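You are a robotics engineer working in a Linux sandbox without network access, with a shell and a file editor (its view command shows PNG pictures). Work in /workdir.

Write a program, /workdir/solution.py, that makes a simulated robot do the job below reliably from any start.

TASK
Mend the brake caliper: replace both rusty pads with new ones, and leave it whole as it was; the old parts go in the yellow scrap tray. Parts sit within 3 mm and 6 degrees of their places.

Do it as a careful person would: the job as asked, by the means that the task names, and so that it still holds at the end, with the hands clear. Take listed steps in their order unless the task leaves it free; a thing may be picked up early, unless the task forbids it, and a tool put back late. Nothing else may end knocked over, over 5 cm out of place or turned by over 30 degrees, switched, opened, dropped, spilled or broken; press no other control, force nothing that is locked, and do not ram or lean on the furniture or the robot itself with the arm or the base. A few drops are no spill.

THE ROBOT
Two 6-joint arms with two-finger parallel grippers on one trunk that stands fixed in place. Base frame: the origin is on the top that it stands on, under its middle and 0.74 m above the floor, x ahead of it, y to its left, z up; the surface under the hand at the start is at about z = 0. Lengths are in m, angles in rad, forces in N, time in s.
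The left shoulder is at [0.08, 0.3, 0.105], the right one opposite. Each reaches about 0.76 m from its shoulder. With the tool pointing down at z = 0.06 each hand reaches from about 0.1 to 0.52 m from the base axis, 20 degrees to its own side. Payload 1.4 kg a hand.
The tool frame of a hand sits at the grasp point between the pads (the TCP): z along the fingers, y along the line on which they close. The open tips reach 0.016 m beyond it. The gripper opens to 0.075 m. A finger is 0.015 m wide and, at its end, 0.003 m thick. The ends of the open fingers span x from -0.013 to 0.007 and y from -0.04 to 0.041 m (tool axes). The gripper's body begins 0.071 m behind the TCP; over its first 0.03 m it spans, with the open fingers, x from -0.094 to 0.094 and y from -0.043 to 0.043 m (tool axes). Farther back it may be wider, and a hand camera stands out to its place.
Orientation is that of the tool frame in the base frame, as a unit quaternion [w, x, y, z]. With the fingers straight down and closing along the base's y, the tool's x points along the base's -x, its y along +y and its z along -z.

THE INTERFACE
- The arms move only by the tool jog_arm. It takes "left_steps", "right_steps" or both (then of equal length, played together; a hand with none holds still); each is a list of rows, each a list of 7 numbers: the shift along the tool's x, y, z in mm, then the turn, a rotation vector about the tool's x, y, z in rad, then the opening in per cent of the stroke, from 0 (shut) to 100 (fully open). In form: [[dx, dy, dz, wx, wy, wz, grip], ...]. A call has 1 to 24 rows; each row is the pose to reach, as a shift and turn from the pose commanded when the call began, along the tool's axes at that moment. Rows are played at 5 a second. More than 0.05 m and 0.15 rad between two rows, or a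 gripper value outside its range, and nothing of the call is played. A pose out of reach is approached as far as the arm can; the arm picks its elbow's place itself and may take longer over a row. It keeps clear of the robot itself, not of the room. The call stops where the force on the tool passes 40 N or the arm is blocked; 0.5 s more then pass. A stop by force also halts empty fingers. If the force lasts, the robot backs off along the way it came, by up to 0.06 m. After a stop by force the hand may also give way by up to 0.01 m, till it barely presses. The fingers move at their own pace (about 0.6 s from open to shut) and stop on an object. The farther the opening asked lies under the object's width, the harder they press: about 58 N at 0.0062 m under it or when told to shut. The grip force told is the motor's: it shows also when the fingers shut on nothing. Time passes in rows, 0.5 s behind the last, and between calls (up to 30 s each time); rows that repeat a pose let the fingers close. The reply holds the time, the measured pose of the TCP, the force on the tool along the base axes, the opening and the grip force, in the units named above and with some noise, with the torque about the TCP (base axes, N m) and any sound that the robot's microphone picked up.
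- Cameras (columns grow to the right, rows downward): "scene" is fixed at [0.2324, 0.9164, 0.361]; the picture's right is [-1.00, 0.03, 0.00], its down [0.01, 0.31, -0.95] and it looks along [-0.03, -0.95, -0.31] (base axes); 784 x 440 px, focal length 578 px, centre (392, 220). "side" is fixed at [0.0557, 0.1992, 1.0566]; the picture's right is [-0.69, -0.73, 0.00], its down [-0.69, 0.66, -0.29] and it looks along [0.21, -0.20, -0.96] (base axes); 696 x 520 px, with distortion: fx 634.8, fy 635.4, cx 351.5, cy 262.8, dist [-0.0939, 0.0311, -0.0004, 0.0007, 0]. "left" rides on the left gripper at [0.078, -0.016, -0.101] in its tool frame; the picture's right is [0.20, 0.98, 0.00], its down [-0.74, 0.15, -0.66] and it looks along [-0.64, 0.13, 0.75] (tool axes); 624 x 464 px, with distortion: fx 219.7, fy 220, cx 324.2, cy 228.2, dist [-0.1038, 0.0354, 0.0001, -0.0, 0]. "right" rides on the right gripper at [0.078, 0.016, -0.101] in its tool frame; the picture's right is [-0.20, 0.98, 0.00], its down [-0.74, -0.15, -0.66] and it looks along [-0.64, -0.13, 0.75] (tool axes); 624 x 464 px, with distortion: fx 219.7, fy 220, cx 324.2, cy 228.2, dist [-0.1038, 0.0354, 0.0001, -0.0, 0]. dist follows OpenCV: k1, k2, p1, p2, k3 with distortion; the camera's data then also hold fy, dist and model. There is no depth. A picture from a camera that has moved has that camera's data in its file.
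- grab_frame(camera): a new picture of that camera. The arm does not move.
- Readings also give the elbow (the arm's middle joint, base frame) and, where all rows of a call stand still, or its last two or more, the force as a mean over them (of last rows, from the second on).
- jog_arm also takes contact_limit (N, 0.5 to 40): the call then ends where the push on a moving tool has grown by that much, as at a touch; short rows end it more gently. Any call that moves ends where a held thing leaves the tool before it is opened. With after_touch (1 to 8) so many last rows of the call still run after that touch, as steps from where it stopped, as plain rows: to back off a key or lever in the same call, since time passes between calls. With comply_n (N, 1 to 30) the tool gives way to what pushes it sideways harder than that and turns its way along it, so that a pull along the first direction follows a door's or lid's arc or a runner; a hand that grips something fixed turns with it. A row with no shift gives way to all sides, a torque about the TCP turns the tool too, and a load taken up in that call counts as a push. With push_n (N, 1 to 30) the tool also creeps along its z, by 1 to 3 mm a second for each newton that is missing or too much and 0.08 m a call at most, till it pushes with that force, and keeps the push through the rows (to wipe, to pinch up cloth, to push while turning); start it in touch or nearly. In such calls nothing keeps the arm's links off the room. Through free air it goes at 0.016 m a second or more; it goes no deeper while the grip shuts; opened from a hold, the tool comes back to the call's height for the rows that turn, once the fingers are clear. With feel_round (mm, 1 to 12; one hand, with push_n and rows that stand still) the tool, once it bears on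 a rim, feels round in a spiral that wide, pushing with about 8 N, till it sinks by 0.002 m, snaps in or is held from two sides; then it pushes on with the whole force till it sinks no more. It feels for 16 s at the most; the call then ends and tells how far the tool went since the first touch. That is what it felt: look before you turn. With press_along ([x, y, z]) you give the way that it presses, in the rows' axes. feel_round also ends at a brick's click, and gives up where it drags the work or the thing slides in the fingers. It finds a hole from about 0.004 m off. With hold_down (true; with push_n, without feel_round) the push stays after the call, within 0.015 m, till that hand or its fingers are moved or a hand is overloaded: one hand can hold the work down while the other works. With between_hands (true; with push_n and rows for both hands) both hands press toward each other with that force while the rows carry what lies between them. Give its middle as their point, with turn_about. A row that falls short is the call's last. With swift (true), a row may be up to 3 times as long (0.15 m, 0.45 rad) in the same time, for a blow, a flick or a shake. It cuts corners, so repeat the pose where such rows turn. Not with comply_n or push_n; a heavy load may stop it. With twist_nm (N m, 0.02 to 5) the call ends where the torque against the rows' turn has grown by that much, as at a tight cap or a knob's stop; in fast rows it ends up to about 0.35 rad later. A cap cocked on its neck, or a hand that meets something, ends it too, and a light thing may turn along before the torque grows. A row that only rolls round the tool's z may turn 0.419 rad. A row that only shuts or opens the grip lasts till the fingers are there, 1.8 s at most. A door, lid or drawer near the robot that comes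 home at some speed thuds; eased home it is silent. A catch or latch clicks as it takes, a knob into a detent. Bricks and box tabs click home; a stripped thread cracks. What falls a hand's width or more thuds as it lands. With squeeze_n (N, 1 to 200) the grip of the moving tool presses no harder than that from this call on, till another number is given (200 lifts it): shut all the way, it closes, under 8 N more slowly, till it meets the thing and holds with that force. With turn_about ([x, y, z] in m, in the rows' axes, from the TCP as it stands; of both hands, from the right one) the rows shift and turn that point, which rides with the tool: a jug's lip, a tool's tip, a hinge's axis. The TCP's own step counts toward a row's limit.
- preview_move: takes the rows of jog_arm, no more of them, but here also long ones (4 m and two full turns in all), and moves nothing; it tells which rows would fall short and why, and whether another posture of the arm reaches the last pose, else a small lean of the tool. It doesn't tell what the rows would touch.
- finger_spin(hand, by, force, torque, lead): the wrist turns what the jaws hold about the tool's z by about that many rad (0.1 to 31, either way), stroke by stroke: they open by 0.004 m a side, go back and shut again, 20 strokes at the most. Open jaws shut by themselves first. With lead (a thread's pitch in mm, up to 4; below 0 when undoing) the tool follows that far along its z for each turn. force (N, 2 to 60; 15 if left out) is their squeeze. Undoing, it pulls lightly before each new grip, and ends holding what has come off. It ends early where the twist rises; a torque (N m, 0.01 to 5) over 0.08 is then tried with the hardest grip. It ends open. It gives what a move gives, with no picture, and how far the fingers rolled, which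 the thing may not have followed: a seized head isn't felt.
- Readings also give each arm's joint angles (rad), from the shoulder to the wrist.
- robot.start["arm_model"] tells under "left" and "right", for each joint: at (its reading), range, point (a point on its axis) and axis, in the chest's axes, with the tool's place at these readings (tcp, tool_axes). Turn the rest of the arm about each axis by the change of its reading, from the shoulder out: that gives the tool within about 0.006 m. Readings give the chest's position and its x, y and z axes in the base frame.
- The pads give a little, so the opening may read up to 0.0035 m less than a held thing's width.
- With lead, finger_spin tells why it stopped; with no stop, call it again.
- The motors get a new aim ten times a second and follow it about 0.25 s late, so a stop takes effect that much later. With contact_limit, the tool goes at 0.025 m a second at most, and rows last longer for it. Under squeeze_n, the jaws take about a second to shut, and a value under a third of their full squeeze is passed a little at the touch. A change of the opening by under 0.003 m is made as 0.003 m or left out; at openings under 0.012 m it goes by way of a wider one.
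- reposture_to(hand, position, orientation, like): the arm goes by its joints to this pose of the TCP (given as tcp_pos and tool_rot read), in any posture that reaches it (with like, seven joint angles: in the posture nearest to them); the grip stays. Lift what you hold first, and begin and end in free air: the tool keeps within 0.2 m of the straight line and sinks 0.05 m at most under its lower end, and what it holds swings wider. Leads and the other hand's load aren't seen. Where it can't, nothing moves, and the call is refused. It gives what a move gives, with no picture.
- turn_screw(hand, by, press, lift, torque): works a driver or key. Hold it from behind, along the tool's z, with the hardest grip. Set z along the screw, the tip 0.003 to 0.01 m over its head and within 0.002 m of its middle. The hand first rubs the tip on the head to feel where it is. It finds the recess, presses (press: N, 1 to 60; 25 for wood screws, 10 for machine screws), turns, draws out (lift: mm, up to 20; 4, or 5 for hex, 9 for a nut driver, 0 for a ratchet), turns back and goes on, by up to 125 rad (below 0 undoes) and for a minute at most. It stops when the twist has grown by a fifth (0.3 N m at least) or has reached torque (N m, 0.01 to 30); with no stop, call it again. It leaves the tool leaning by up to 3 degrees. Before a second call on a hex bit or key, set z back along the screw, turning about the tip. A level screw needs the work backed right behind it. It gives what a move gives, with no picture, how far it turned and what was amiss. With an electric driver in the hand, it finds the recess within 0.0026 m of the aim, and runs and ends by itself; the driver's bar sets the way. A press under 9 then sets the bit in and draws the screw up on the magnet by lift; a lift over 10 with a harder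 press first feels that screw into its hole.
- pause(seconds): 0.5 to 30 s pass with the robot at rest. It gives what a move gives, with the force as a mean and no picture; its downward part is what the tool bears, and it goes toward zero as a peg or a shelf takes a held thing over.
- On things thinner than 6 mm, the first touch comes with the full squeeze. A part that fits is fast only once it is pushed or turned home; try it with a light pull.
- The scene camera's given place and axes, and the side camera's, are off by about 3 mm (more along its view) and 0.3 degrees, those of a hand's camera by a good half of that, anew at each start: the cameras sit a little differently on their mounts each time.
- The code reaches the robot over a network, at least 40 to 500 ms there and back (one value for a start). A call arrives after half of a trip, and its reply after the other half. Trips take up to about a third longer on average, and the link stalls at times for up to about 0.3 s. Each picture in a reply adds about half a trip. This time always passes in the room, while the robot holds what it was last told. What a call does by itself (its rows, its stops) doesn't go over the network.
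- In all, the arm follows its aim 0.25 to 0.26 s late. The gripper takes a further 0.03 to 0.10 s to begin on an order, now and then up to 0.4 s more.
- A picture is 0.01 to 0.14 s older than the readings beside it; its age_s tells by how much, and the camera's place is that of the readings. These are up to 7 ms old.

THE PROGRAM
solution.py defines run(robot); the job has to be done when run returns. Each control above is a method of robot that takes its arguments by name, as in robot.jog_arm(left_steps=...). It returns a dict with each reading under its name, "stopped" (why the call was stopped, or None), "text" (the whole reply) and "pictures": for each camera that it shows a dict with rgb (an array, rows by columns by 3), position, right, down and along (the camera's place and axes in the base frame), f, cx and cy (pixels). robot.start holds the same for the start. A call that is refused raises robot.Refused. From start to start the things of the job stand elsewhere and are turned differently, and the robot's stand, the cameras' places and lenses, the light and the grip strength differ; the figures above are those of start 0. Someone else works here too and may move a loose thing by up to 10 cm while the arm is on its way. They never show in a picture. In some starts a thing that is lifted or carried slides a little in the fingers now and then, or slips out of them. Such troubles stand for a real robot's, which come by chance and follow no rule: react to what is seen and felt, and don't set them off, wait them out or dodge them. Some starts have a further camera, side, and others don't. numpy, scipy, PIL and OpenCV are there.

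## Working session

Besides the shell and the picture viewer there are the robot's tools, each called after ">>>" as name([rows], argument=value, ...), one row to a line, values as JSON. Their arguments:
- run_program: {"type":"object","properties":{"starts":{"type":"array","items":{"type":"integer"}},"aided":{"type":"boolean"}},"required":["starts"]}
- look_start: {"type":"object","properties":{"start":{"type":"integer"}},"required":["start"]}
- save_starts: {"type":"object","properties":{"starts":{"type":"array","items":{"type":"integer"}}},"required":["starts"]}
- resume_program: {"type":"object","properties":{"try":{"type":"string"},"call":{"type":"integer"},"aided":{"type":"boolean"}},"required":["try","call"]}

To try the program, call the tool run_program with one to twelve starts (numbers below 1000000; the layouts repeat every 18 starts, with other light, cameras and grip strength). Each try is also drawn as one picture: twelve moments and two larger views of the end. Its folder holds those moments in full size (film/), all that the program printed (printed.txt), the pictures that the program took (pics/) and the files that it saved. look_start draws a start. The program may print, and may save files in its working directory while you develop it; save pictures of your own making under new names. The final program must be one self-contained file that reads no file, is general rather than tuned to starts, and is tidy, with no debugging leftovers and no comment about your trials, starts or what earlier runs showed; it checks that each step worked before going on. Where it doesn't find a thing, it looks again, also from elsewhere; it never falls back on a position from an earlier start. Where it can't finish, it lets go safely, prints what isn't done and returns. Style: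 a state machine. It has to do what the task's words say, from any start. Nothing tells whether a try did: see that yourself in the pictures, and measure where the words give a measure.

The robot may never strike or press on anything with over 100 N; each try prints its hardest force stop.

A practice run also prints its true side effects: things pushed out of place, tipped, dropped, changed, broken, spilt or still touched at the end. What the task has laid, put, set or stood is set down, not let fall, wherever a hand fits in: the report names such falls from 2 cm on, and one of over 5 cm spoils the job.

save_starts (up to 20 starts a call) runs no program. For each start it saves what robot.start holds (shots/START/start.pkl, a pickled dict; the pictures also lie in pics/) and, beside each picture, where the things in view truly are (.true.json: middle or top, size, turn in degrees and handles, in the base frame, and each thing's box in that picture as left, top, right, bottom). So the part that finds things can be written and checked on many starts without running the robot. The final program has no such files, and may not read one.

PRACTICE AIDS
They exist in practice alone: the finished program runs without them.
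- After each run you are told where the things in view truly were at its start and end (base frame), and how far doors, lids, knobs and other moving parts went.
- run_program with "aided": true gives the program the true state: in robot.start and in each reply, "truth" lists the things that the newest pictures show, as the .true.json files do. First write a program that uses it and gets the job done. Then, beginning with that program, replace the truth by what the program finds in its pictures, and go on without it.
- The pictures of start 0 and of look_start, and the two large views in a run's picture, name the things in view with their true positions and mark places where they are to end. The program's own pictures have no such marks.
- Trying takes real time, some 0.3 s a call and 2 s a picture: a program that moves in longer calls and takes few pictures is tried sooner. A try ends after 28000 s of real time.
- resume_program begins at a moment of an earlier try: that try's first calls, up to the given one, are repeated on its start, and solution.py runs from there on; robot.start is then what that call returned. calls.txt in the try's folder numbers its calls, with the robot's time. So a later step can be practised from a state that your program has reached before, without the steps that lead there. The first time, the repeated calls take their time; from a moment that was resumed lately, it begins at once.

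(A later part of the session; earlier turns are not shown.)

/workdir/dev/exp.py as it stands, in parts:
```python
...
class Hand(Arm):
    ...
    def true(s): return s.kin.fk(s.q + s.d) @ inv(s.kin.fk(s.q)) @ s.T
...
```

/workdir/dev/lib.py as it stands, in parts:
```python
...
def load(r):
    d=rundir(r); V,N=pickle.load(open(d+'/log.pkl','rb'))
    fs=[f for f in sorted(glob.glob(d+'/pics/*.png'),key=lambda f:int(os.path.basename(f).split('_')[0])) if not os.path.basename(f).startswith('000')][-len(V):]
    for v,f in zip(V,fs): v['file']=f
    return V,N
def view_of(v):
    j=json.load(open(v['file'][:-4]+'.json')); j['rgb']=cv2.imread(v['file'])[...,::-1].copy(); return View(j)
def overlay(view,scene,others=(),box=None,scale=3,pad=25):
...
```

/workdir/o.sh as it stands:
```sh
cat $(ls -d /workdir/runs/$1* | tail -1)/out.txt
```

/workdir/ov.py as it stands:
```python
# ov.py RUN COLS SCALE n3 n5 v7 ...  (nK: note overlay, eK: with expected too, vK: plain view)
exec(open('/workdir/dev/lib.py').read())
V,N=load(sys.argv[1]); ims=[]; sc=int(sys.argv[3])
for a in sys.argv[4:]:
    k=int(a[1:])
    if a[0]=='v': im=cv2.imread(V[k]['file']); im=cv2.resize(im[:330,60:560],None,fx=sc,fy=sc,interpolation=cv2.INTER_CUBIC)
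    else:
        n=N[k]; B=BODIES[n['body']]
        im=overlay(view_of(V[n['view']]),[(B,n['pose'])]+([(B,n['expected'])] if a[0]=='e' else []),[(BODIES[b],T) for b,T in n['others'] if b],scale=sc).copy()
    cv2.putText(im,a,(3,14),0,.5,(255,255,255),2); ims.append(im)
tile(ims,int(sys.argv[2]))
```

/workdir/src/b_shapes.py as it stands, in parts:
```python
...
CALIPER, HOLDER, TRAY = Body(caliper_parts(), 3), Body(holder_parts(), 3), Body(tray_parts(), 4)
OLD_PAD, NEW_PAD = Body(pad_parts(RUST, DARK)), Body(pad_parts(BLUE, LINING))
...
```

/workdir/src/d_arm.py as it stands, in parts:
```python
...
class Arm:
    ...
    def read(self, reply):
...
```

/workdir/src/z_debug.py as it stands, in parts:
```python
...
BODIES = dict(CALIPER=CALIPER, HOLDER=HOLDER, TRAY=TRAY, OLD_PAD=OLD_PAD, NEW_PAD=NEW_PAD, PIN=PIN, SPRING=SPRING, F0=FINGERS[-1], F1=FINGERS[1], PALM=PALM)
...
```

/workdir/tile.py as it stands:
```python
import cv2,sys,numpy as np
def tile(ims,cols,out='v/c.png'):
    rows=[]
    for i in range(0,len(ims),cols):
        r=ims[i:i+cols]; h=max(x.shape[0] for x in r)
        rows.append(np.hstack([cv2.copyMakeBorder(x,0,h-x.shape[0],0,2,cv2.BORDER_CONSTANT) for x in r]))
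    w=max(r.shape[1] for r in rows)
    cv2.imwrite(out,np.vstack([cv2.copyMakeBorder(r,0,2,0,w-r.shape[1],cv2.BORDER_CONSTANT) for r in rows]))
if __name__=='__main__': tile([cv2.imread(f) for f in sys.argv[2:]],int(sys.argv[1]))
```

```bash
cd /workdir && sh o.sh 014_start2 | cut -c1-190 | awk '/== take new pad/{f=1} f' | head -70
```

```text
== take new pad -1 203.8
stopover right 25.0 False
  #31 n62 holder q0.01 n1 l0.48 [0.1 -1.3 -0.0 -0.1 -0.0 0.3] BAD
  #31 n63 holder q0.07 n8 l0.60 [1.5 -19.1 -1.2 -1.0 0.1 2.9] BAD
TROUBLE the holder is not where it was [([-2, -215, 43], -84.0, 0), ([68, -208, 43], -84.0, 0)]
== regroup new pad -1 212.4
== look_for new pad -1 214.5
  #32 n64 caliper q0.12 n96 l0.60 [2.6 -0.9 -0.6 -0.1 -0.1 -0.4] BAD
  #32 n65 caliper q0.40 n335 l0.80 [10.4 8.1 4.3 0.3 -0.6 5.0] BAD
discover holder [(0.88, array([ 414., -258.,    0.]), 10), (0.84, array([ 418., -262.,    0.]), 10), (0.84, array([ 412., -262.,    0.]), 0)]
identify [0.58 0.51 0.45 0.56 0.48]
  #32 n66 holder q0.57 n194 l0.91 [0.9 -0.3 0.3 0.0 -0.2 -2.5] 
found holder table [413.6 -258.0 -0.0 -0.0 -0.0 7.7] [([33, -211, 13], -84.0, 0)]
== take new pad -1 217.4
stopover right 25.0 False
  #33 n67 holder q0.49 n70 l0.85 [-2.4 1.3 -0.1 0.1 0.0 1.4] BAD
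  #33 n68 holder q0.49 n70 l0.85 [-2.4 1.3 -0.1 0.1 0.0 1.4] 
  #33 n69 new pad q0.12 n10 l0.90 [0.0 0.1 -0.1 -0.1 -0.1 -0.0] BAD
TROUBLE the new pad is not where it was [([-2, -215, 43], -84.0, 0), ([68, -208, 43], -84.0, 0)]
== regroup new pad -1 224.6
== look_for new pad -1 226.7
  #34 n70 caliper q0.11 n175 l0.65 [4.3 4.6 0.4 0.0 -0.1 -0.9] BAD
  #34 n71 caliper q0.51 n508 l0.78 [9.6 8.6 5.7 0.7 -0.7 4.5] 
  #34 n72 holder q0.49 n229 l0.54 [1.2 -1.3 0.2 -0.1 -0.1 -0.3] BAD
  #34 n73 holder q0.52 n242 l0.54 [1.2 -1.7 0.1 -0.0 -0.0 -0.7] 
discover new pad [(0.96, array([ 381., -274.,    0.]), 15), (0.93, array([ 380., -272.,    0.]), 0), (0.79, array([ 379., -267.,   15.]), -15)]
identify [0.06 0.5  0.51 0.35 0.51 0.38 0.47]
  #34 n74 new pad q0.51 n74 l0.99 [-3.1 3.4 -0.0 -0.0 0.0 -5.0] BAD
  #35 n75 holder q0.52 n227 l0.73 [-0.7 1.0 -0.3 0.1 0.0 0.1] BAD
  #35 n76 holder q0.56 n252 l0.73 [-1.2 2.8 0.3 -0.1 -0.1 -1.7] 
discover new pad [(0.82, array([ 372., -272.,    0.]), 0), (0.8, array([ 373., -277.,    0.]), 15), (0.71, array([ 462., -265.,    0.]), -15)]
identify [0.   0.76 0.61 0.67 0.31 0.34 0.49]
  #35 n77 new pad q0.77 n145 l0.85 [-0.5 -0.0 0.1 0.3 -2.1 0.4] 
found new pad holder [365.7 -263.7 10.0 0.1 -1.9 7.4] [([-2, -215, 43], -84.0, 0), ([68, -208, 43], -84.0, 0)]
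== take new pad -1 237.0
stopover right 25.0 False
  #36 n78 holder q0.34 n30 l0.88 [3.3 -2.3 0.4 -0.0 -0.1 0.5] BAD
  #36 n79 holder q0.36 n28 l0.90 [2.8 -2.3 0.1 -0.0 -0.0 0.4] BAD
TROUBLE the holder is not where it was [([-2, -215, 43], -84.0, 0), ([68, -208, 43], -84.0, 0)]
== regroup new pad -1 244.4
== look_for new pad -1 246.4
  #37 n80 caliper q0.38 n289 l0.84 [1.1 -0.4 -0.1 -0.1 -0.3 0.2] BAD
  #37 n81 caliper q0.40 n322 l0.84 [-0.2 -0.4 -0.4 -0.2 0.0 1.2] BAD
discover holder [(0.88, array([ 414., -260.,    0.]), 10), (0.87, array([ 414., -264.,    0.]), 10), (0.83, array([ 414., -264.,    0.]), 10)]
identify [0.65 0.65 0.65 0.48 0.41]
  #37 n82 holder q0.65 n237 l0.87 [-3.3 -2.0 0.7 -0.1 -0.2 -1.3] 
found holder table [410.2 -261.5 0.0 -0.0 -0.0 8.7] [([33, -211, 13], -84.0, 0)]
== take new pad -1 249.1
stopover right 25.0 False
  #38 n83 holder q0.46 n54 l0.86 [-0.1 1.4 0.2 -0.0 -0.0 1.0] BAD
  #38 n84 holder q0.46 n54 l0.86 [-0.1 1.4 0.2 -0.0 -0.0 1.0] 
  #38 n85 new pad q0.09 n13 l0.90 [0.1 -0.1 -0.1 0.0 -0.1 0.0] BAD
TROUBLE the new pad is not where it was [([-2, -215, 43], -84.0, 0), ([68, -208, 43], -84.0, 0)]
== regroup new pad -1 256.5
== look_for new pad -1 258.5
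  #39 n86 caliper q0.47 n472 l0.80 [1.1 0.8 1.9 0.2 -0.4 0.3] BAD
  #39 n87 caliper q0.48 n475 l0.80 [1.0 0.8 2.0 0.2 -0.4 0.3] 
  #39 n88 holder q0.56 n242 l0.54 [1.2 -0.7 0.2 -0.0 -0.1 -0.5] 
discover new pad [(0.95, array([ 381., -277.,    0.]), 15), (0.93, array([ 380., -272.,    0.]), 0), (0.81, array([ 379., -284.,   15.]), 15)]
identify [0.08 0.44 0.54 0.54 0.56 0.5  0.62]
  #39 n89 new pad q0.61 n54 l0.75 [1.8 3.2 -0.0 -0.2 -0.1 -0.2] 
found new pad table [403.9 -289.9 -0.0 -0.2 -0.2 -75.3] [([-2, -215, 43], -84.0, 0), ([68, -208, 43], -84.0, 0)]
== take new pad -1 261.4
stopover right 25.0 False
  #40 n90 new pad q0.31 n60 l0.37 [-0.1 -4.1 -0.0 -0.8 -0.2 0.7] BAD
  #40 n91 new pad q0.41 n53 l0.48 [3.4 -6.9 0.3 1.0 0.2 -0.4] BAD
TROUBLE the new pad is not where it was [([-2, -215, 43], -84.0, 0), ([68, -208, 43], -84.0, 0)]
== regroup new pad -1 268.5
== look_for new pad -1 268.5
  #41 n92 holder q0.54 n241 l0.58 [-1.7 -3.6 -0.4 -0.3 0.1 -0.5] BAD
```

```bash
cd /workdir && sh o.sh 014_start2 | cut -c1-190 | head -22; python - <<'E'
exec(open('/workdir/dev/lib.py').read())
V,N=load('014_start2')
for k in (2,3,4,5,62,66,71): print(k,N[k]['name'],V[N[k]['view']]['side'],np.degrees(N[k]['d']),N[k]['camera'][:3,3])
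E
python ov.py 014_start2 3 1 v1 v4 v31 v32 v33 v34
```

```text
== survey None None 0.0
calibrate left 0.91 [0.07 1.2  1.69]
calibrate right 0.79 [-2.61  0.16  3.04]
discover caliper [(0.7, array([342., -42.,  -0.]), 0), (0.67, array([348., -42.,  -0.]), 10), (0.66, array([346., -44.,  -0.]), 0)]
identify [0.78 0.77 0.77 0.78]
  #2 n0 caliper q0.78 n722 l0.82 [8.2 -3.7 -7.6 -0.5 2.7 9.2] 
  #3 n1 caliper q0.15 n147 l0.56 [-1.2 -3.1 1.4 -0.2 0.0 -0.2] BAD
  #3 n2 caliper q0.81 n472 l0.90 [-17.1 -8.3 -3.5 0.1 0.5 0.2] 
discover tray [(0.96, array([304., 206.,  -0.]), 0), (0.95, array([298., 206.,  -0.]), 10), (0.92, array([316., 206.,  -0.]), 0)]
identify [0.62 0.32 0.77 0.77 0.77]
  #3 n3 tray q0.77 n280 l0.99 [2.5 -1.8 0.5 0.1 0.1 -3.0] 
  #4 n4 caliper q0.07 n92 l0.15 [4.1 -0.1 2.5 0.2 -0.3 -0.3] BAD
  #4 n5 caliper q0.12 n179 l0.41 [22.9 10.6 15.8 1.8 -2.0 -4.1] BAD
  #4 n6 tray q0.06 n33 l0.57 [5.5 0.0 3.3 0.1 -0.6 -0.1] BAD
  #4 n7 tray q0.34 n93 l0.79 [16.9 6.3 21.2 1.7 -1.6 3.2] BAD
discover holder [(0.77, array([ 432., -236.,   -0.]), 10), (0.77, array([ 432., -242.,   -0.]), 0), (0.77, array([ 430., -238.,   -0.]), 0)]
identify [0.47 0.49 0.46 0.68 0.38]
  #4 n8 holder q0.68 n186 l0.85 [-2.2 1.6 0.3 0.6 0.0 -3.4] 
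== take pin -1 18.5
  #5 n9 caliper q0.18 n126 l0.45 [6.8 7.0 -2.3 0.3 0.2 0.6] BAD
  #5 n10 caliper q0.69 n563 l0.83 [22.1 9.8 7.0 0.4 -0.1 0.2] 
  #5 n11 pin q0.74 n127 l0.57 [-0.0 -0.3 -0.1 0.0 -0.4 0.2] 
2 caliper left [ 0.48 -0.8  -0.22 -0.56  1.11 -3.42] [116.48 286.34 256.86]
3 tray left [ 0.28 -0.6  -0.65 -0.84  1.36 -2.45] [118.8  284.78 257.7 ]
4 caliper right [0. 0. 0. 0. 0. 0.] [ 108.13 -247.33  256.31]
5 caliper right [0. 0. 0. 0. 0. 0.] [ 108.13 -247.33  256.31]
62 holder right [ 0.02  0.11  0.06  0.1   0.28 -0.62] [ 258.19 -236.46  148.44]
66 holder right [ 0.02  0.11  0.06  0.1   0.28 -0.61] [ 268.35 -244.93  256.12]
71 caliper right [-0.01  0.18 -0.02  0.26  0.22 -0.81] [ 209.08 -266.5   256.37]
```

View /workdir/v/c.png

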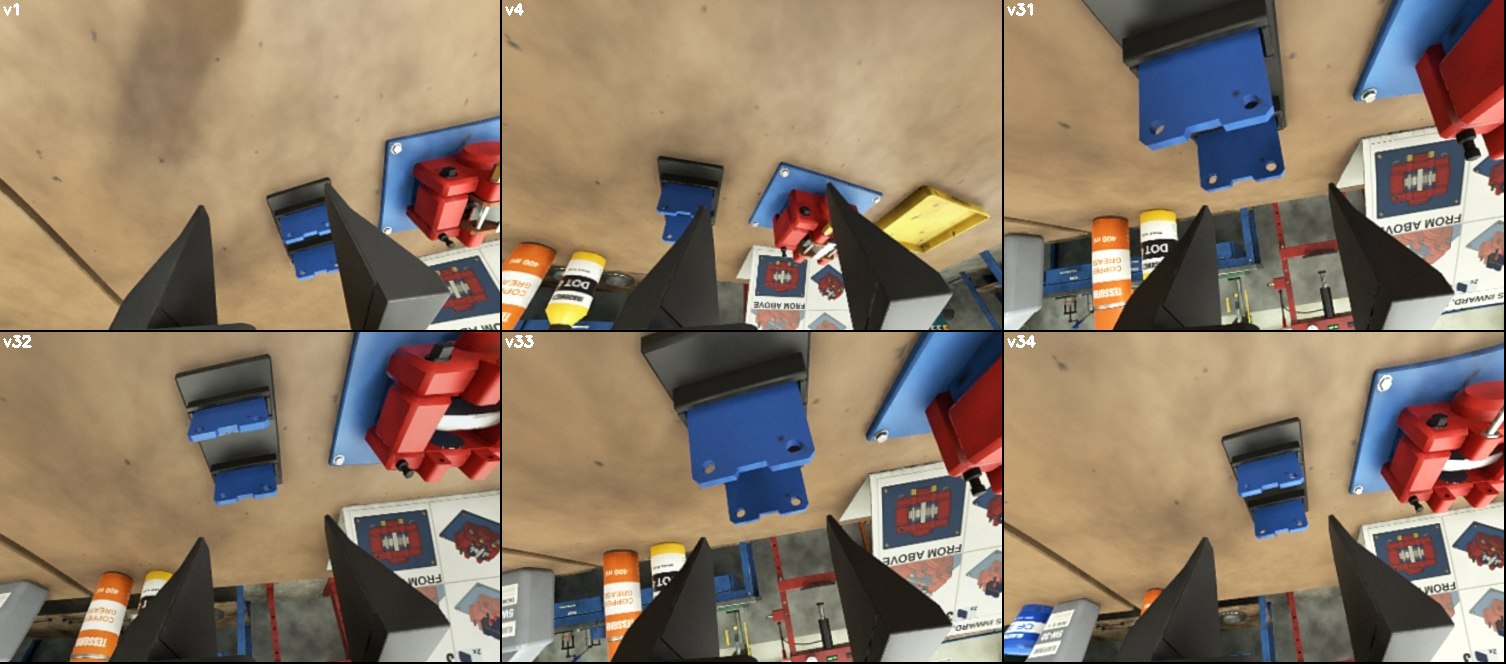

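```bash
cd /workdir && sh o.sh 014_start4 | cut -c1-170 | grep -B7 -A9 'TROUBLE' | grep -v '  slide' | head -70; echo; for r in 1 4 8 2; do echo START $r; sh o.sh 014_start$r | grep -E '== take|in hand' | awk '/==/{printf "\n%s %s %s:", $3,$4,$5} /in hand/{printf " (%s %s p%s)", $3,$5,$7}' | grep -v pin; done
```

```text
  #18 n30 spring q0.72 n261 l0.95 [3.4 -5.3 2.6 -0.4 -0.1 0.1] 
== take old pad -1 108.2
  #19 n31 caliper q0.76 n520 l0.88 [-1.2 -0.7 -0.6 -0.1 0.3 -0.1] 
  #19 n32 old pad q0.77 n156 l0.59 [-0.1 0.0 -0.0 -0.0 0.3 0.1] 
  #20 n33 caliper q0.70 n454 l0.85 [0.0 0.5 0.1 -0.0 0.1 0.1] 
  #20 n34 old pad q0.78 n135 l0.59 [-0.1 0.1 -0.0 -0.0 -0.0 -0.1] 
grasp old pad 4.8 [0.3 -0.2 -0.5 0.1 -0.1 -0.2]
TROUBLE something slipped out of the left hand [([-14, -1, 63], -90.0, 0), ([14, 0, 63], 90.0, 0)]
== regroup old pad -1 117.7
== look_for old pad -1 117.7
  #21 n35 caliper q0.80 n1013 l0.87 [-0.1 -0.3 -0.0 -0.0 -0.0 -0.1] 
  #21 n36 holder q0.91 n221 l0.80 [-0.4 0.9 -1.0 0.1 0.1 0.0] 
discover old pad [(0.99, array([303., 137.,   0.]), 135), (0.99, array([294., 124.,   0.]), -60), (0.99, array([290., 119.,   0.]), -120)]
identify [0.78 0.31 0.47 0.29 0.   0.  ]
  #21 n37 old pad q0.78 n132 l0.73 [-0.2 -0.4 -0.0 0.0 0.1 0.2] 
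found old pad seated [234.3 101.4 30.2 -0.1 0.2 0.8] [([-14, -1, 63], -90.0, 0), ([14, 0, 63], 90.0, 0)]
== take old pad -1 120.7
--
  #54 n96 new pad q0.73 n178 l0.90 [-0.0 0.1 0.3 -0.2 -0.0 0.0] 
    in hand [0.9 -0.1 -2.0 0.2 -1.3 -0.1] 4.8
  #54 n97 caliper q0.67 n422 l0.80 [0.8 0.9 -0.5 0.1 -0.0 0.2] 
  lower 42 0.2 [1.4 -1.3 45.4 -0.5 -0.5 -0.1]
  lower 33 0.2 [0.5 -2.5 41.1 -1.0 -0.5 -0.1]
jiggle 41.08
  lower 27 7.9 [-1.0 -4.8 38.2 -2.0 -0.2 0.1]
TROUBLE the left hand was stopped: stopped in row 1 (left hand): the force on the tool passed its limit at 49 N (the readings are from after the stop); the commanded pose
== regroup new pad 1 282.5
== seat_pad new pad 1 282.5
  #55 n98 new pad q0.75 n171 l0.88 [0.0 0.6 0.2 0.3 -0.0 -0.0] 
    in hand [1.2 -0.1 -2.2 0.1 -1.0 -0.0] 4.8
  #55 n99 caliper q0.67 n497 l0.80 [-1.3 -1.2 0.2 -0.1 0.1 -0.2] 
  #56 n100 new pad q0.73 n173 l0.88 [0.0 0.7 0.6 0.4 -0.1 -0.0] 
    in hand [1.5 -0.1 -2.8 0.0 -0.5 -0.0] 4.8
  #56 n101 caliper q0.69 n450 l0.76 [0.4 -0.1 0.0 -0.0 -0.0 0.1] 
  #57 n102 new pad q0.69 n171 l0.87 [-0.0 0.9 0.6 0.8 -0.0 0.0] 
--
  #69 n123 caliper q0.73 n656 l0.89 [-0.1 0.1 0.0 0.0 0.0 0.1] 
  #69 n124 pin q0.55 n114 l0.65 [-0.3 -0.3 -0.2 0.0 -0.3 0.6] 
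released 2.2 [(0, 0, 87, 0.0, 1)]
TROUBLE the pin is not seated as it should be [([-78, 24, 84], -90.0, 94), ([-8, -24, 87], -90.0, 91)]
== regroup pin -1 371.7
== take pin -1 373.1
  #70 n125 caliper q0.71 n566 l0.86 [0.7 0.4 0.4 0.0 -0.1 0.1] 
  #70 n126 pin q0.67 n123 l0.69 [0.3 -0.1 0.0 0.0 0.0 0.2] 
  #71 n127 caliper q0.67 n504 l0.89 [-0.2 0.1 -0.1 0.1 0.0 -0.0] 
  #71 n128 pin q0.62 n87 l0.66 [-0.1 0.0 -0.0 -0.0 -0.0 -0.0] 
grasp pin 13.4 [0.2 0.4 -0.1 -0.1 -0.1 0.1]
== press_pin pin -1 380.2
--
TROUBLE the left hand was stopped: stopped in row 1 (left hand): the arm was blocked (hand on something outside); the commanded pose is now the measured one [([-78, 24, 8
== regroup pin -1 402.7
== press_pin pin -1 402.7
--
TROUBLE the left hand was stopped: stopped in row 1 (left hand): the arm was blocked (hand on something outside); the commanded pose is now the measured one [([-78, 24, 8
== regroup pin -1 425.4
== press_pin pin -1 425.4
--
TROUBLE the left hand was stopped: stopped in row 1 (left hand): the arm was blocked (hand on something outside); the commanded pose is now the measured one [([-78, 24, 8
== give_up pin -1 449.1
cpu 26.08 clock 449.1

START 1

spring 0 90.9: ([0.2 0.1 p-0.1) ([0.2 -0.1 p-0.4)
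old pad -1: ([-0.3 1.1 p-0.7) ([-0.7 1.3 p-1.2) ([-1.4 2.2 p-2.1)
old pad 1: ([0.0 -0.2 p-0.3) ([0.1 0.5 p-0.2) ([0.3 0.7 p0.2)
new pad -1: ([-0.1 -1.2 p0.6) ([-0.1 -1.4 p0.5) ([0.0 -1.4 p0.5) ([0.1 -1.5 p0.4)
new pad 1: ([0.4 0.6 p0.7) ([0.4 5.4 p1.1)
new pad 1: ([0.1 -0.3 p-0.5) ([0.3 -0.4 p-0.4) ([0.6 -0.5 p-0.3) ([0.9 -0.5 p-0.2)
spring 0 295.8: ([-0.1 0.7 p2.0) ([0.3 0.9 p1.5) ([0.6 0.7 p1.3)
START 4

spring 0 81.0: ([0.2 0.6 p-0.2) ([0.1 0.6 p0.4)
old pad -1:
old pad -1: ([-0.5 0.0 p-1.5) ([-0.8 0.2 p-1.6) ([-1.1 0.3 p-1.1)
old pad 1: ([-0.2 -0.8 p-0.6) ([-0.1 -1.2 p-0.7) ([0.0 -1.3 p-0.6)
new pad -1: ([-0.2 0.4 p0.5) ([-0.4 0.3 p0.0) ([-0.6 0.2 p-0.2) ([-0.8 0.2 p-0.3)
new pad 1: ([0.5 0.1 p0.9) ([0.3 -0.1 p-0.1)
new pad 1: ([0.1 -0.6 p0.2) ([0.3 -1.4 p-0.8) ([0.6 -1.7 p-1.0) ([0.9 -2.0 p-1.3) ([1.2 -2.2 p-1.0) ([1.5 -2.8 p-0.5) ([1.7 -3.3 p0.2)
spring 0 303.3: ([-0.4 -3.7 p1.4) ([0.1 -3.8 p1.2) ([0.3 -4.0 p1.2)
START 8

spring 0 84.9: ([-0.1 -0.3 p-0.9) ([0.0 -0.5 p-0.4)
old pad -1: ([0.1 0.8 p-0.9) ([-0.2 1.1 p-0.7) ([-0.3 1.2 p-0.4)
old pad 1: ([-0.1 -1.0 p0.2) ([-0.1 -1.5 p-0.1) ([-0.1 -1.0 p-0.2)
new pad -1: ([0.6 -0.1 p0.2) ([0.8 0.1 p0.6) ([1.0 0.3 p1.0) ([1.2 0.1 p1.0)
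new pad 1: ([-0.2 -0.3 p-0.3) ([-0.2 -0.2 p-0.3)
new pad 1: ([0.6 -0.5 p0.4) ([0.9 -0.7 p0.5) ([1.4 -1.0 p0.4) ([1.7 -1.1 p0.5)
spring 0 280.3: ([-0.2 -2.1 p0.3) ([-0.1 -2.0 p-0.1) ([-0.2 -2.0 p-0.0)
START 2

spring 0 107.3: ([0.1 0.4 p-0.6) ([-0.0 0.6 p0.3)
old pad -1: ([0.1 0.7 p-0.2) ([-0.3 1.2 p-0.5) ([-0.6 2.5 p-1.7)
old pad 1: ([0.0 0.1 p-0.7) ([-0.1 0.1 p-0.7) ([-0.1 0.7 p0.3)
new pad -1:
new pad -1:
new pad -1:
new pad -1:
new pad -1:
new pad -1:
```

```bash
cd /workdir && sh o.sh 014_start4 | cut -c1-150 | awk '/#52 /{f=1} /== take spring/{if(f)exit} f' | grep -v 'in hand'; python - <<'E'
exec(open('/workdir/dev/lib.py').read())
V,N=load('014_start4'); ims=[]
for a,b in ((92,93),(96,97),(102,103)):
    n,m=N[a],N[b]; v=view_of(V[n['view']])
    ims.append(overlay(v,[(NEW_PAD,n['pose']),(CALIPER,m['pose'])],[(BODIES[b],T) for b,T in m['others'] if b in('F0','F1','NEW_PAD')],box=(270,60,390,230),scale=4))
tile(ims,3)
E
ls runs/014_start4/film
```

```text
  #52 n92 new pad q0.81 n179 l0.82 [0.1 -0.8 0.8 -0.9 -0.1 -0.0] 
  #52 n93 caliper q0.67 n475 l0.82 [-0.7 -0.5 -0.3 -0.0 0.1 0.0] 
  #53 n94 new pad q0.78 n182 l0.88 [-0.1 0.1 0.3 -0.3 0.0 0.0] 
  #53 n95 caliper q0.74 n468 l0.82 [0.1 -0.2 0.0 -0.0 0.0 0.0] 
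  #54 n96 new pad q0.73 n178 l0.90 [-0.0 0.1 0.3 -0.2 -0.0 0.0] 
  #54 n97 caliper q0.67 n422 l0.80 [0.8 0.9 -0.5 0.1 -0.0 0.2] 
  lower 42 0.2 [1.4 -1.3 45.4 -0.5 -0.5 -0.1]
  lower 33 0.2 [0.5 -2.5 41.1 -1.0 -0.5 -0.1]
jiggle 41.08
  lower 27 7.9 [-1.0 -4.8 38.2 -2.0 -0.2 0.1]
TROUBLE the left hand was stopped: stopped in row 1 (left hand): the force on the tool passed its limit at 49 N (the readings are from after the stop)
== regroup new pad 1 282.5
== seat_pad new pad 1 282.5
  #55 n98 new pad q0.75 n171 l0.88 [0.0 0.6 0.2 0.3 -0.0 -0.0] 
  #55 n99 caliper q0.67 n497 l0.80 [-1.3 -1.2 0.2 -0.1 0.1 -0.2] 
  #56 n100 new pad q0.73 n173 l0.88 [0.0 0.7 0.6 0.4 -0.1 -0.0] 
  #56 n101 caliper q0.69 n450 l0.76 [0.4 -0.1 0.0 -0.0 -0.0 0.1] 
  #57 n102 new pad q0.69 n171 l0.87 [-0.0 0.9 0.6 0.8 -0.0 0.0] 
  #57 n103 caliper q0.67 n435 l0.78 [0.3 0.6 -0.3 0.0 0.0 0.2] 
  lower 42 0.0 [-0.5 -0.3 42.2 -0.0 0.2 0.0]
  lower 33 0.0 [0.1 -0.2 34.2 -0.0 0.0 0.1]
  lower 24 0.0 [0.5 -0.4 24.8 -0.2 0.0 0.1]
  lower 15 0.0 [0.1 -0.7 15.8 -0.1 -0.1 -0.1]
  lower 6 0.0 [-0.7 -1.1 7.7 -0.2 -0.1 -0.2]
  lower 3 0.0 [-0.7 -1.0 4.2 -0.2 -0.0 -0.1]
  lower 0 0.0 [-0.3 -0.6 1.8 -0.1 -0.1 -0.1]
  lower -2 0.0 [-1.0 -1.8 1.0 -0.6 0.1 -0.1]
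  lower -4 0.0 [-1.3 -2.0 0.5 -0.9 0.1 -0.0]
  #58 n104 caliper q0.75 n414 l0.81 [0.0 0.2 -0.2 -0.0 0.1 0.1] 
  #58 n105 new pad q0.53 n153 l0.84 [-0.3 -0.3 0.1 0.1 0.0 0.2] 
fitted [-0.3 -0.2 0.1 0.1 0.0 0.2] [([-14, 0, 63], -90.0, 0), ([14, -1, 63], 90.0, 0)]
00_0s.png
01_29s.png
02_51s.png
03_74s.png
04_100s.png
05_127s.png
06_160s.png
07_201s.png
08_249s.png
09_307s.png
10_379s.png
11_449s.png
```

View /workdir/v/c.png

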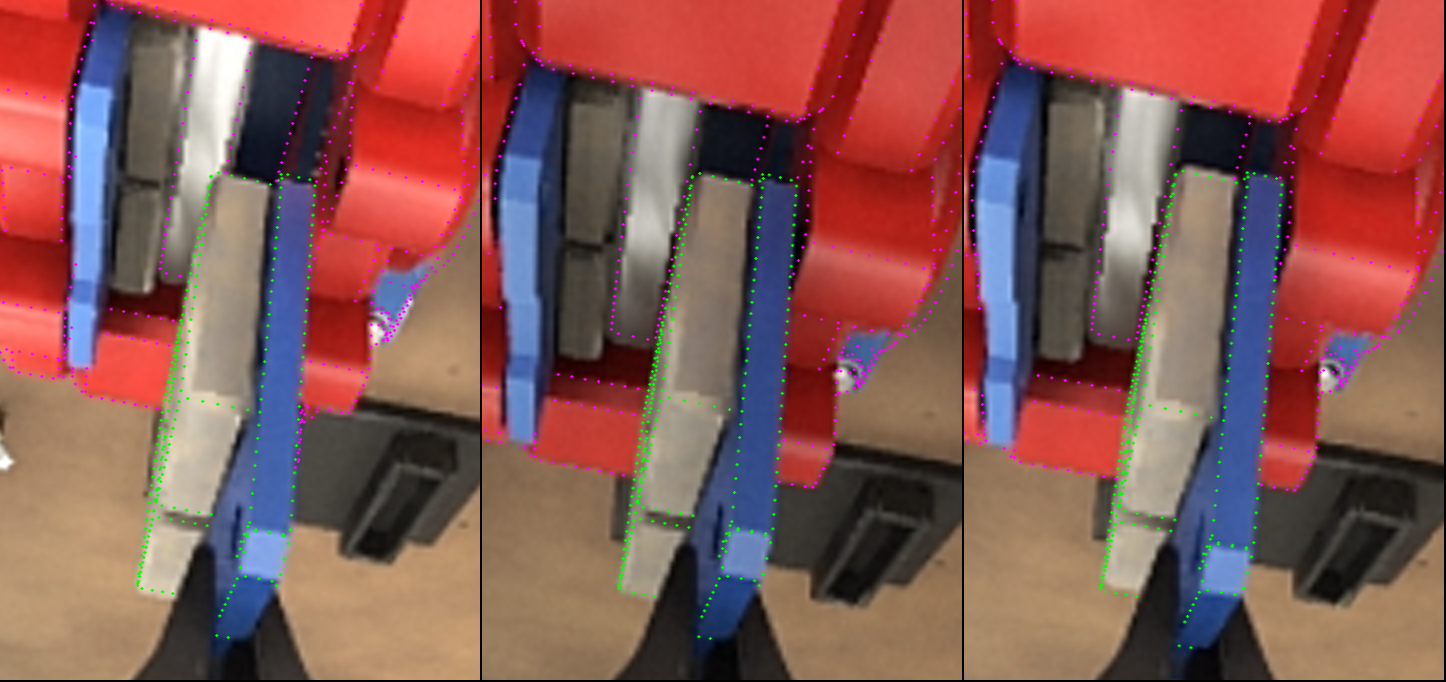

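```bash
cd /workdir && python - <<'E'
import json,glob
f=glob.glob('shots/4/pics/*left.true.json')[0]; j=json.load(open(f)); t=j['things'] if isinstance(j,dict) else j
print(t[0]); print(t[2])
E
grep -n '' runs/014_start4/calls.txt | awk -F: '{print $2}' | awk '$2>262 && $2<284' | tr '\n' ';'; sh o.sh 014_start1 | grep -E 'lower|== seat_pad|fitted' | awk '/seat_pad/{f=1} f{print} /fitted/{f=0}' | cut -c1-100;  sh o.sh 014_start8 | grep -E 'lower|== seat_pad|fitted|jiggle' | awk '/seat_pad/{f=1} f{print} /fitted/{f=0}' | cut -c1-100
```

```text
{'name': 'new blue pad', 'centre': [0.301, -0.082, 0.043], 'size': [0.068, 0.015, 0.066], 'yaw': -88.0, 'tilt': 0, 'foot_top_z': [0.01, 0.076]}
{'name': 'pad spring', 'centre': [0.26, 0.1, 0.087], 'size': [0.072, 0.05, 0.013], 'yaw': -90.0, 'tilt': 0, 'foot_top_z': [0.081, 0.094], 'box': [-590, -363, 55, 90]}
222 262.4 s jog_arm;223 263.2 s jog_arm;224 264.6 s jog_arm;225 265.9 s jog_arm;226 265.9 s grab_frame;227 269.2 s jog_arm;228 269.3 s grab_frame;229 270.5 s jog_arm;230 271.3 s jog_arm;231 272.1 s jog_arm;232 273.1 s jog_arm;233 273.1 s grab_frame;234 274.3 s jog_arm;235 275.1 s jog_arm;236 275.2 s grab_frame;237 276.4 s jog_arm;238 277.1 s jog_arm;239 277.9 s jog_arm;240 278.7 s jog_arm;241 280.7 s jog_arm;242 281.5 s jog_arm;243 282.5 s jog_arm;244 283.9 s jog_arm;245 283.9 s grab_frame;== seat_pad new pad -1 189.2
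  lower 42 0.5 [-0.1 -0.8 43.3 -0.2 -0.1 -0.0]
  lower 33 0.5 [0.2 0.1 34.6 -0.1 0.0 0.1]
  lower 24 0.5 [-0.1 -0.5 25.7 -0.2 -0.1 -0.0]
  lower 15 0.5 [-0.3 -0.9 17.0 -0.1 -0.2 0.0]
  lower 6 0.5 [0.5 0.1 7.5 -0.1 -0.1 0.2]
  lower 3 0.5 [0.1 -0.6 4.9 -0.2 -0.1 0.1]
  lower 0 0.5 [0.0 -0.3 2.1 -0.1 0.0 0.1]
  lower -2 0.5 [-0.3 -0.6 -1.1 -0.2 -0.1 -0.0]
  lower -4 0.5 [-0.3 0.1 -1.8 -0.0 -0.1 0.1]
  lower -7 0.5 [-0.4 -1.0 -2.6 -0.2 0.0 0.5]
fitted [0.2 -0.0 0.0 -0.0 0.1 0.6] [([-14, 0, 63], -89.0, 0), ([-84, -205, 43], -90.0, 0)]
== seat_pad new pad 1 268.1
  lower 42 -0.2 [0.1 -0.4 42.9 -0.2 0.0 -0.3]
  lower 33 -0.2 [0.6 -0.5 33.1 -0.2 -0.0 -0.3]
  lower 24 -0.2 [0.7 -0.4 24.5 -0.2 -0.0 -0.2]
  lower 15 -0.2 [0.8 -0.1 15.6 -0.2 -0.0 -0.3]
  lower 6 -0.2 [0.9 -0.2 7.4 -0.2 -0.1 -0.3]
  lower 3 -0.2 [0.7 -0.1 4.1 -0.2 -0.1 -0.3]
  lower 0 -0.2 [0.7 -0.2 1.8 -0.3 -0.1 -0.3]
  lower -2 -0.2 [0.0 -0.7 0.1 -0.4 -0.0 -0.3]
  lower -4 -0.2 [0.2 -0.5 -0.1 -0.5 0.1 -0.4]
fitted [-0.1 -0.0 0.0 -0.0 0.1 -0.0] [([-14, 0, 63], -89.0, 0), ([14, 1, 63], 90.0, 0)]
== seat_pad new pad -1 180.5
  lower 42 0.3 [0.1 -0.6 42.7 -0.1 -0.0 0.1]
  lower 33 0.3 [0.2 0.2 34.1 -0.1 -0.2 0.1]
  lower 24 0.3 [0.0 -0.3 24.5 -0.2 -0.2 0.0]
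  lower 15 0.3 [0.2 -0.2 16.0 -0.2 -0.1 0.1]
  lower 6 0.3 [-0.1 -0.6 7.1 -0.2 -0.1 0.1]
  lower 3 0.3 [-0.0 -0.7 4.1 -0.2 -0.1 0.1]
  lower 0 0.3 [0.4 -0.6 0.8 -0.1 -0.2 0.2]
  lower -2 0.3 [0.2 -0.3 -1.1 -0.1 -0.2 0.2]
  lower -4 0.3 [0.2 -0.6 -1.3 -0.4 -0.4 0.1]
  lower -7 0.3 [0.4 -1.7 -2.4 -0.6 -0.3 0.2]
fitted [0.3 -0.0 0.0 -0.0 0.2 0.4] [([-14, 0, 63], -90.0, 0), ([-68, -210, 43], -108.0, 0)]
== seat_pad new pad 1 254.6
  lower 42 -0.5 [0.6 -0.2 43.0 0.1 -0.1 -0.1]
  lower 33 -0.5 [0.5 -0.7 33.8 -0.0 -0.1 -0.2]
  lower 24 -0.5 [0.3 -0.6 24.9 0.0 -0.2 -0.2]
  lower 15 -0.5 [0.4 -0.5 16.3 -0.1 -0.3 -0.2]
  lower 6 -0.5 [0.5 -1.0 8.1 -0.1 -0.3 -0.3]
  lower 3 -0.5 [0.5 -0.9 4.7 0.0 -0.2 -0.2]
  lower 0 -0.5 [0.7 -1.0 1.7 -0.1 -0.3 -0.2]
  lower -2 -0.5 [0.5 -0.8 0.1 -0.1 -0.3 -0.3]
  lower -4 -0.5 [-0.2 -1.7 -0.7 -0.5 -0.2 -0.3]
fitted [-0.5 0.1 -0.0 -0.1 0.3 -0.1] [([-14, 0, 63], -90.0, 0), ([14, 1, 63], 90.0, 0)]
```

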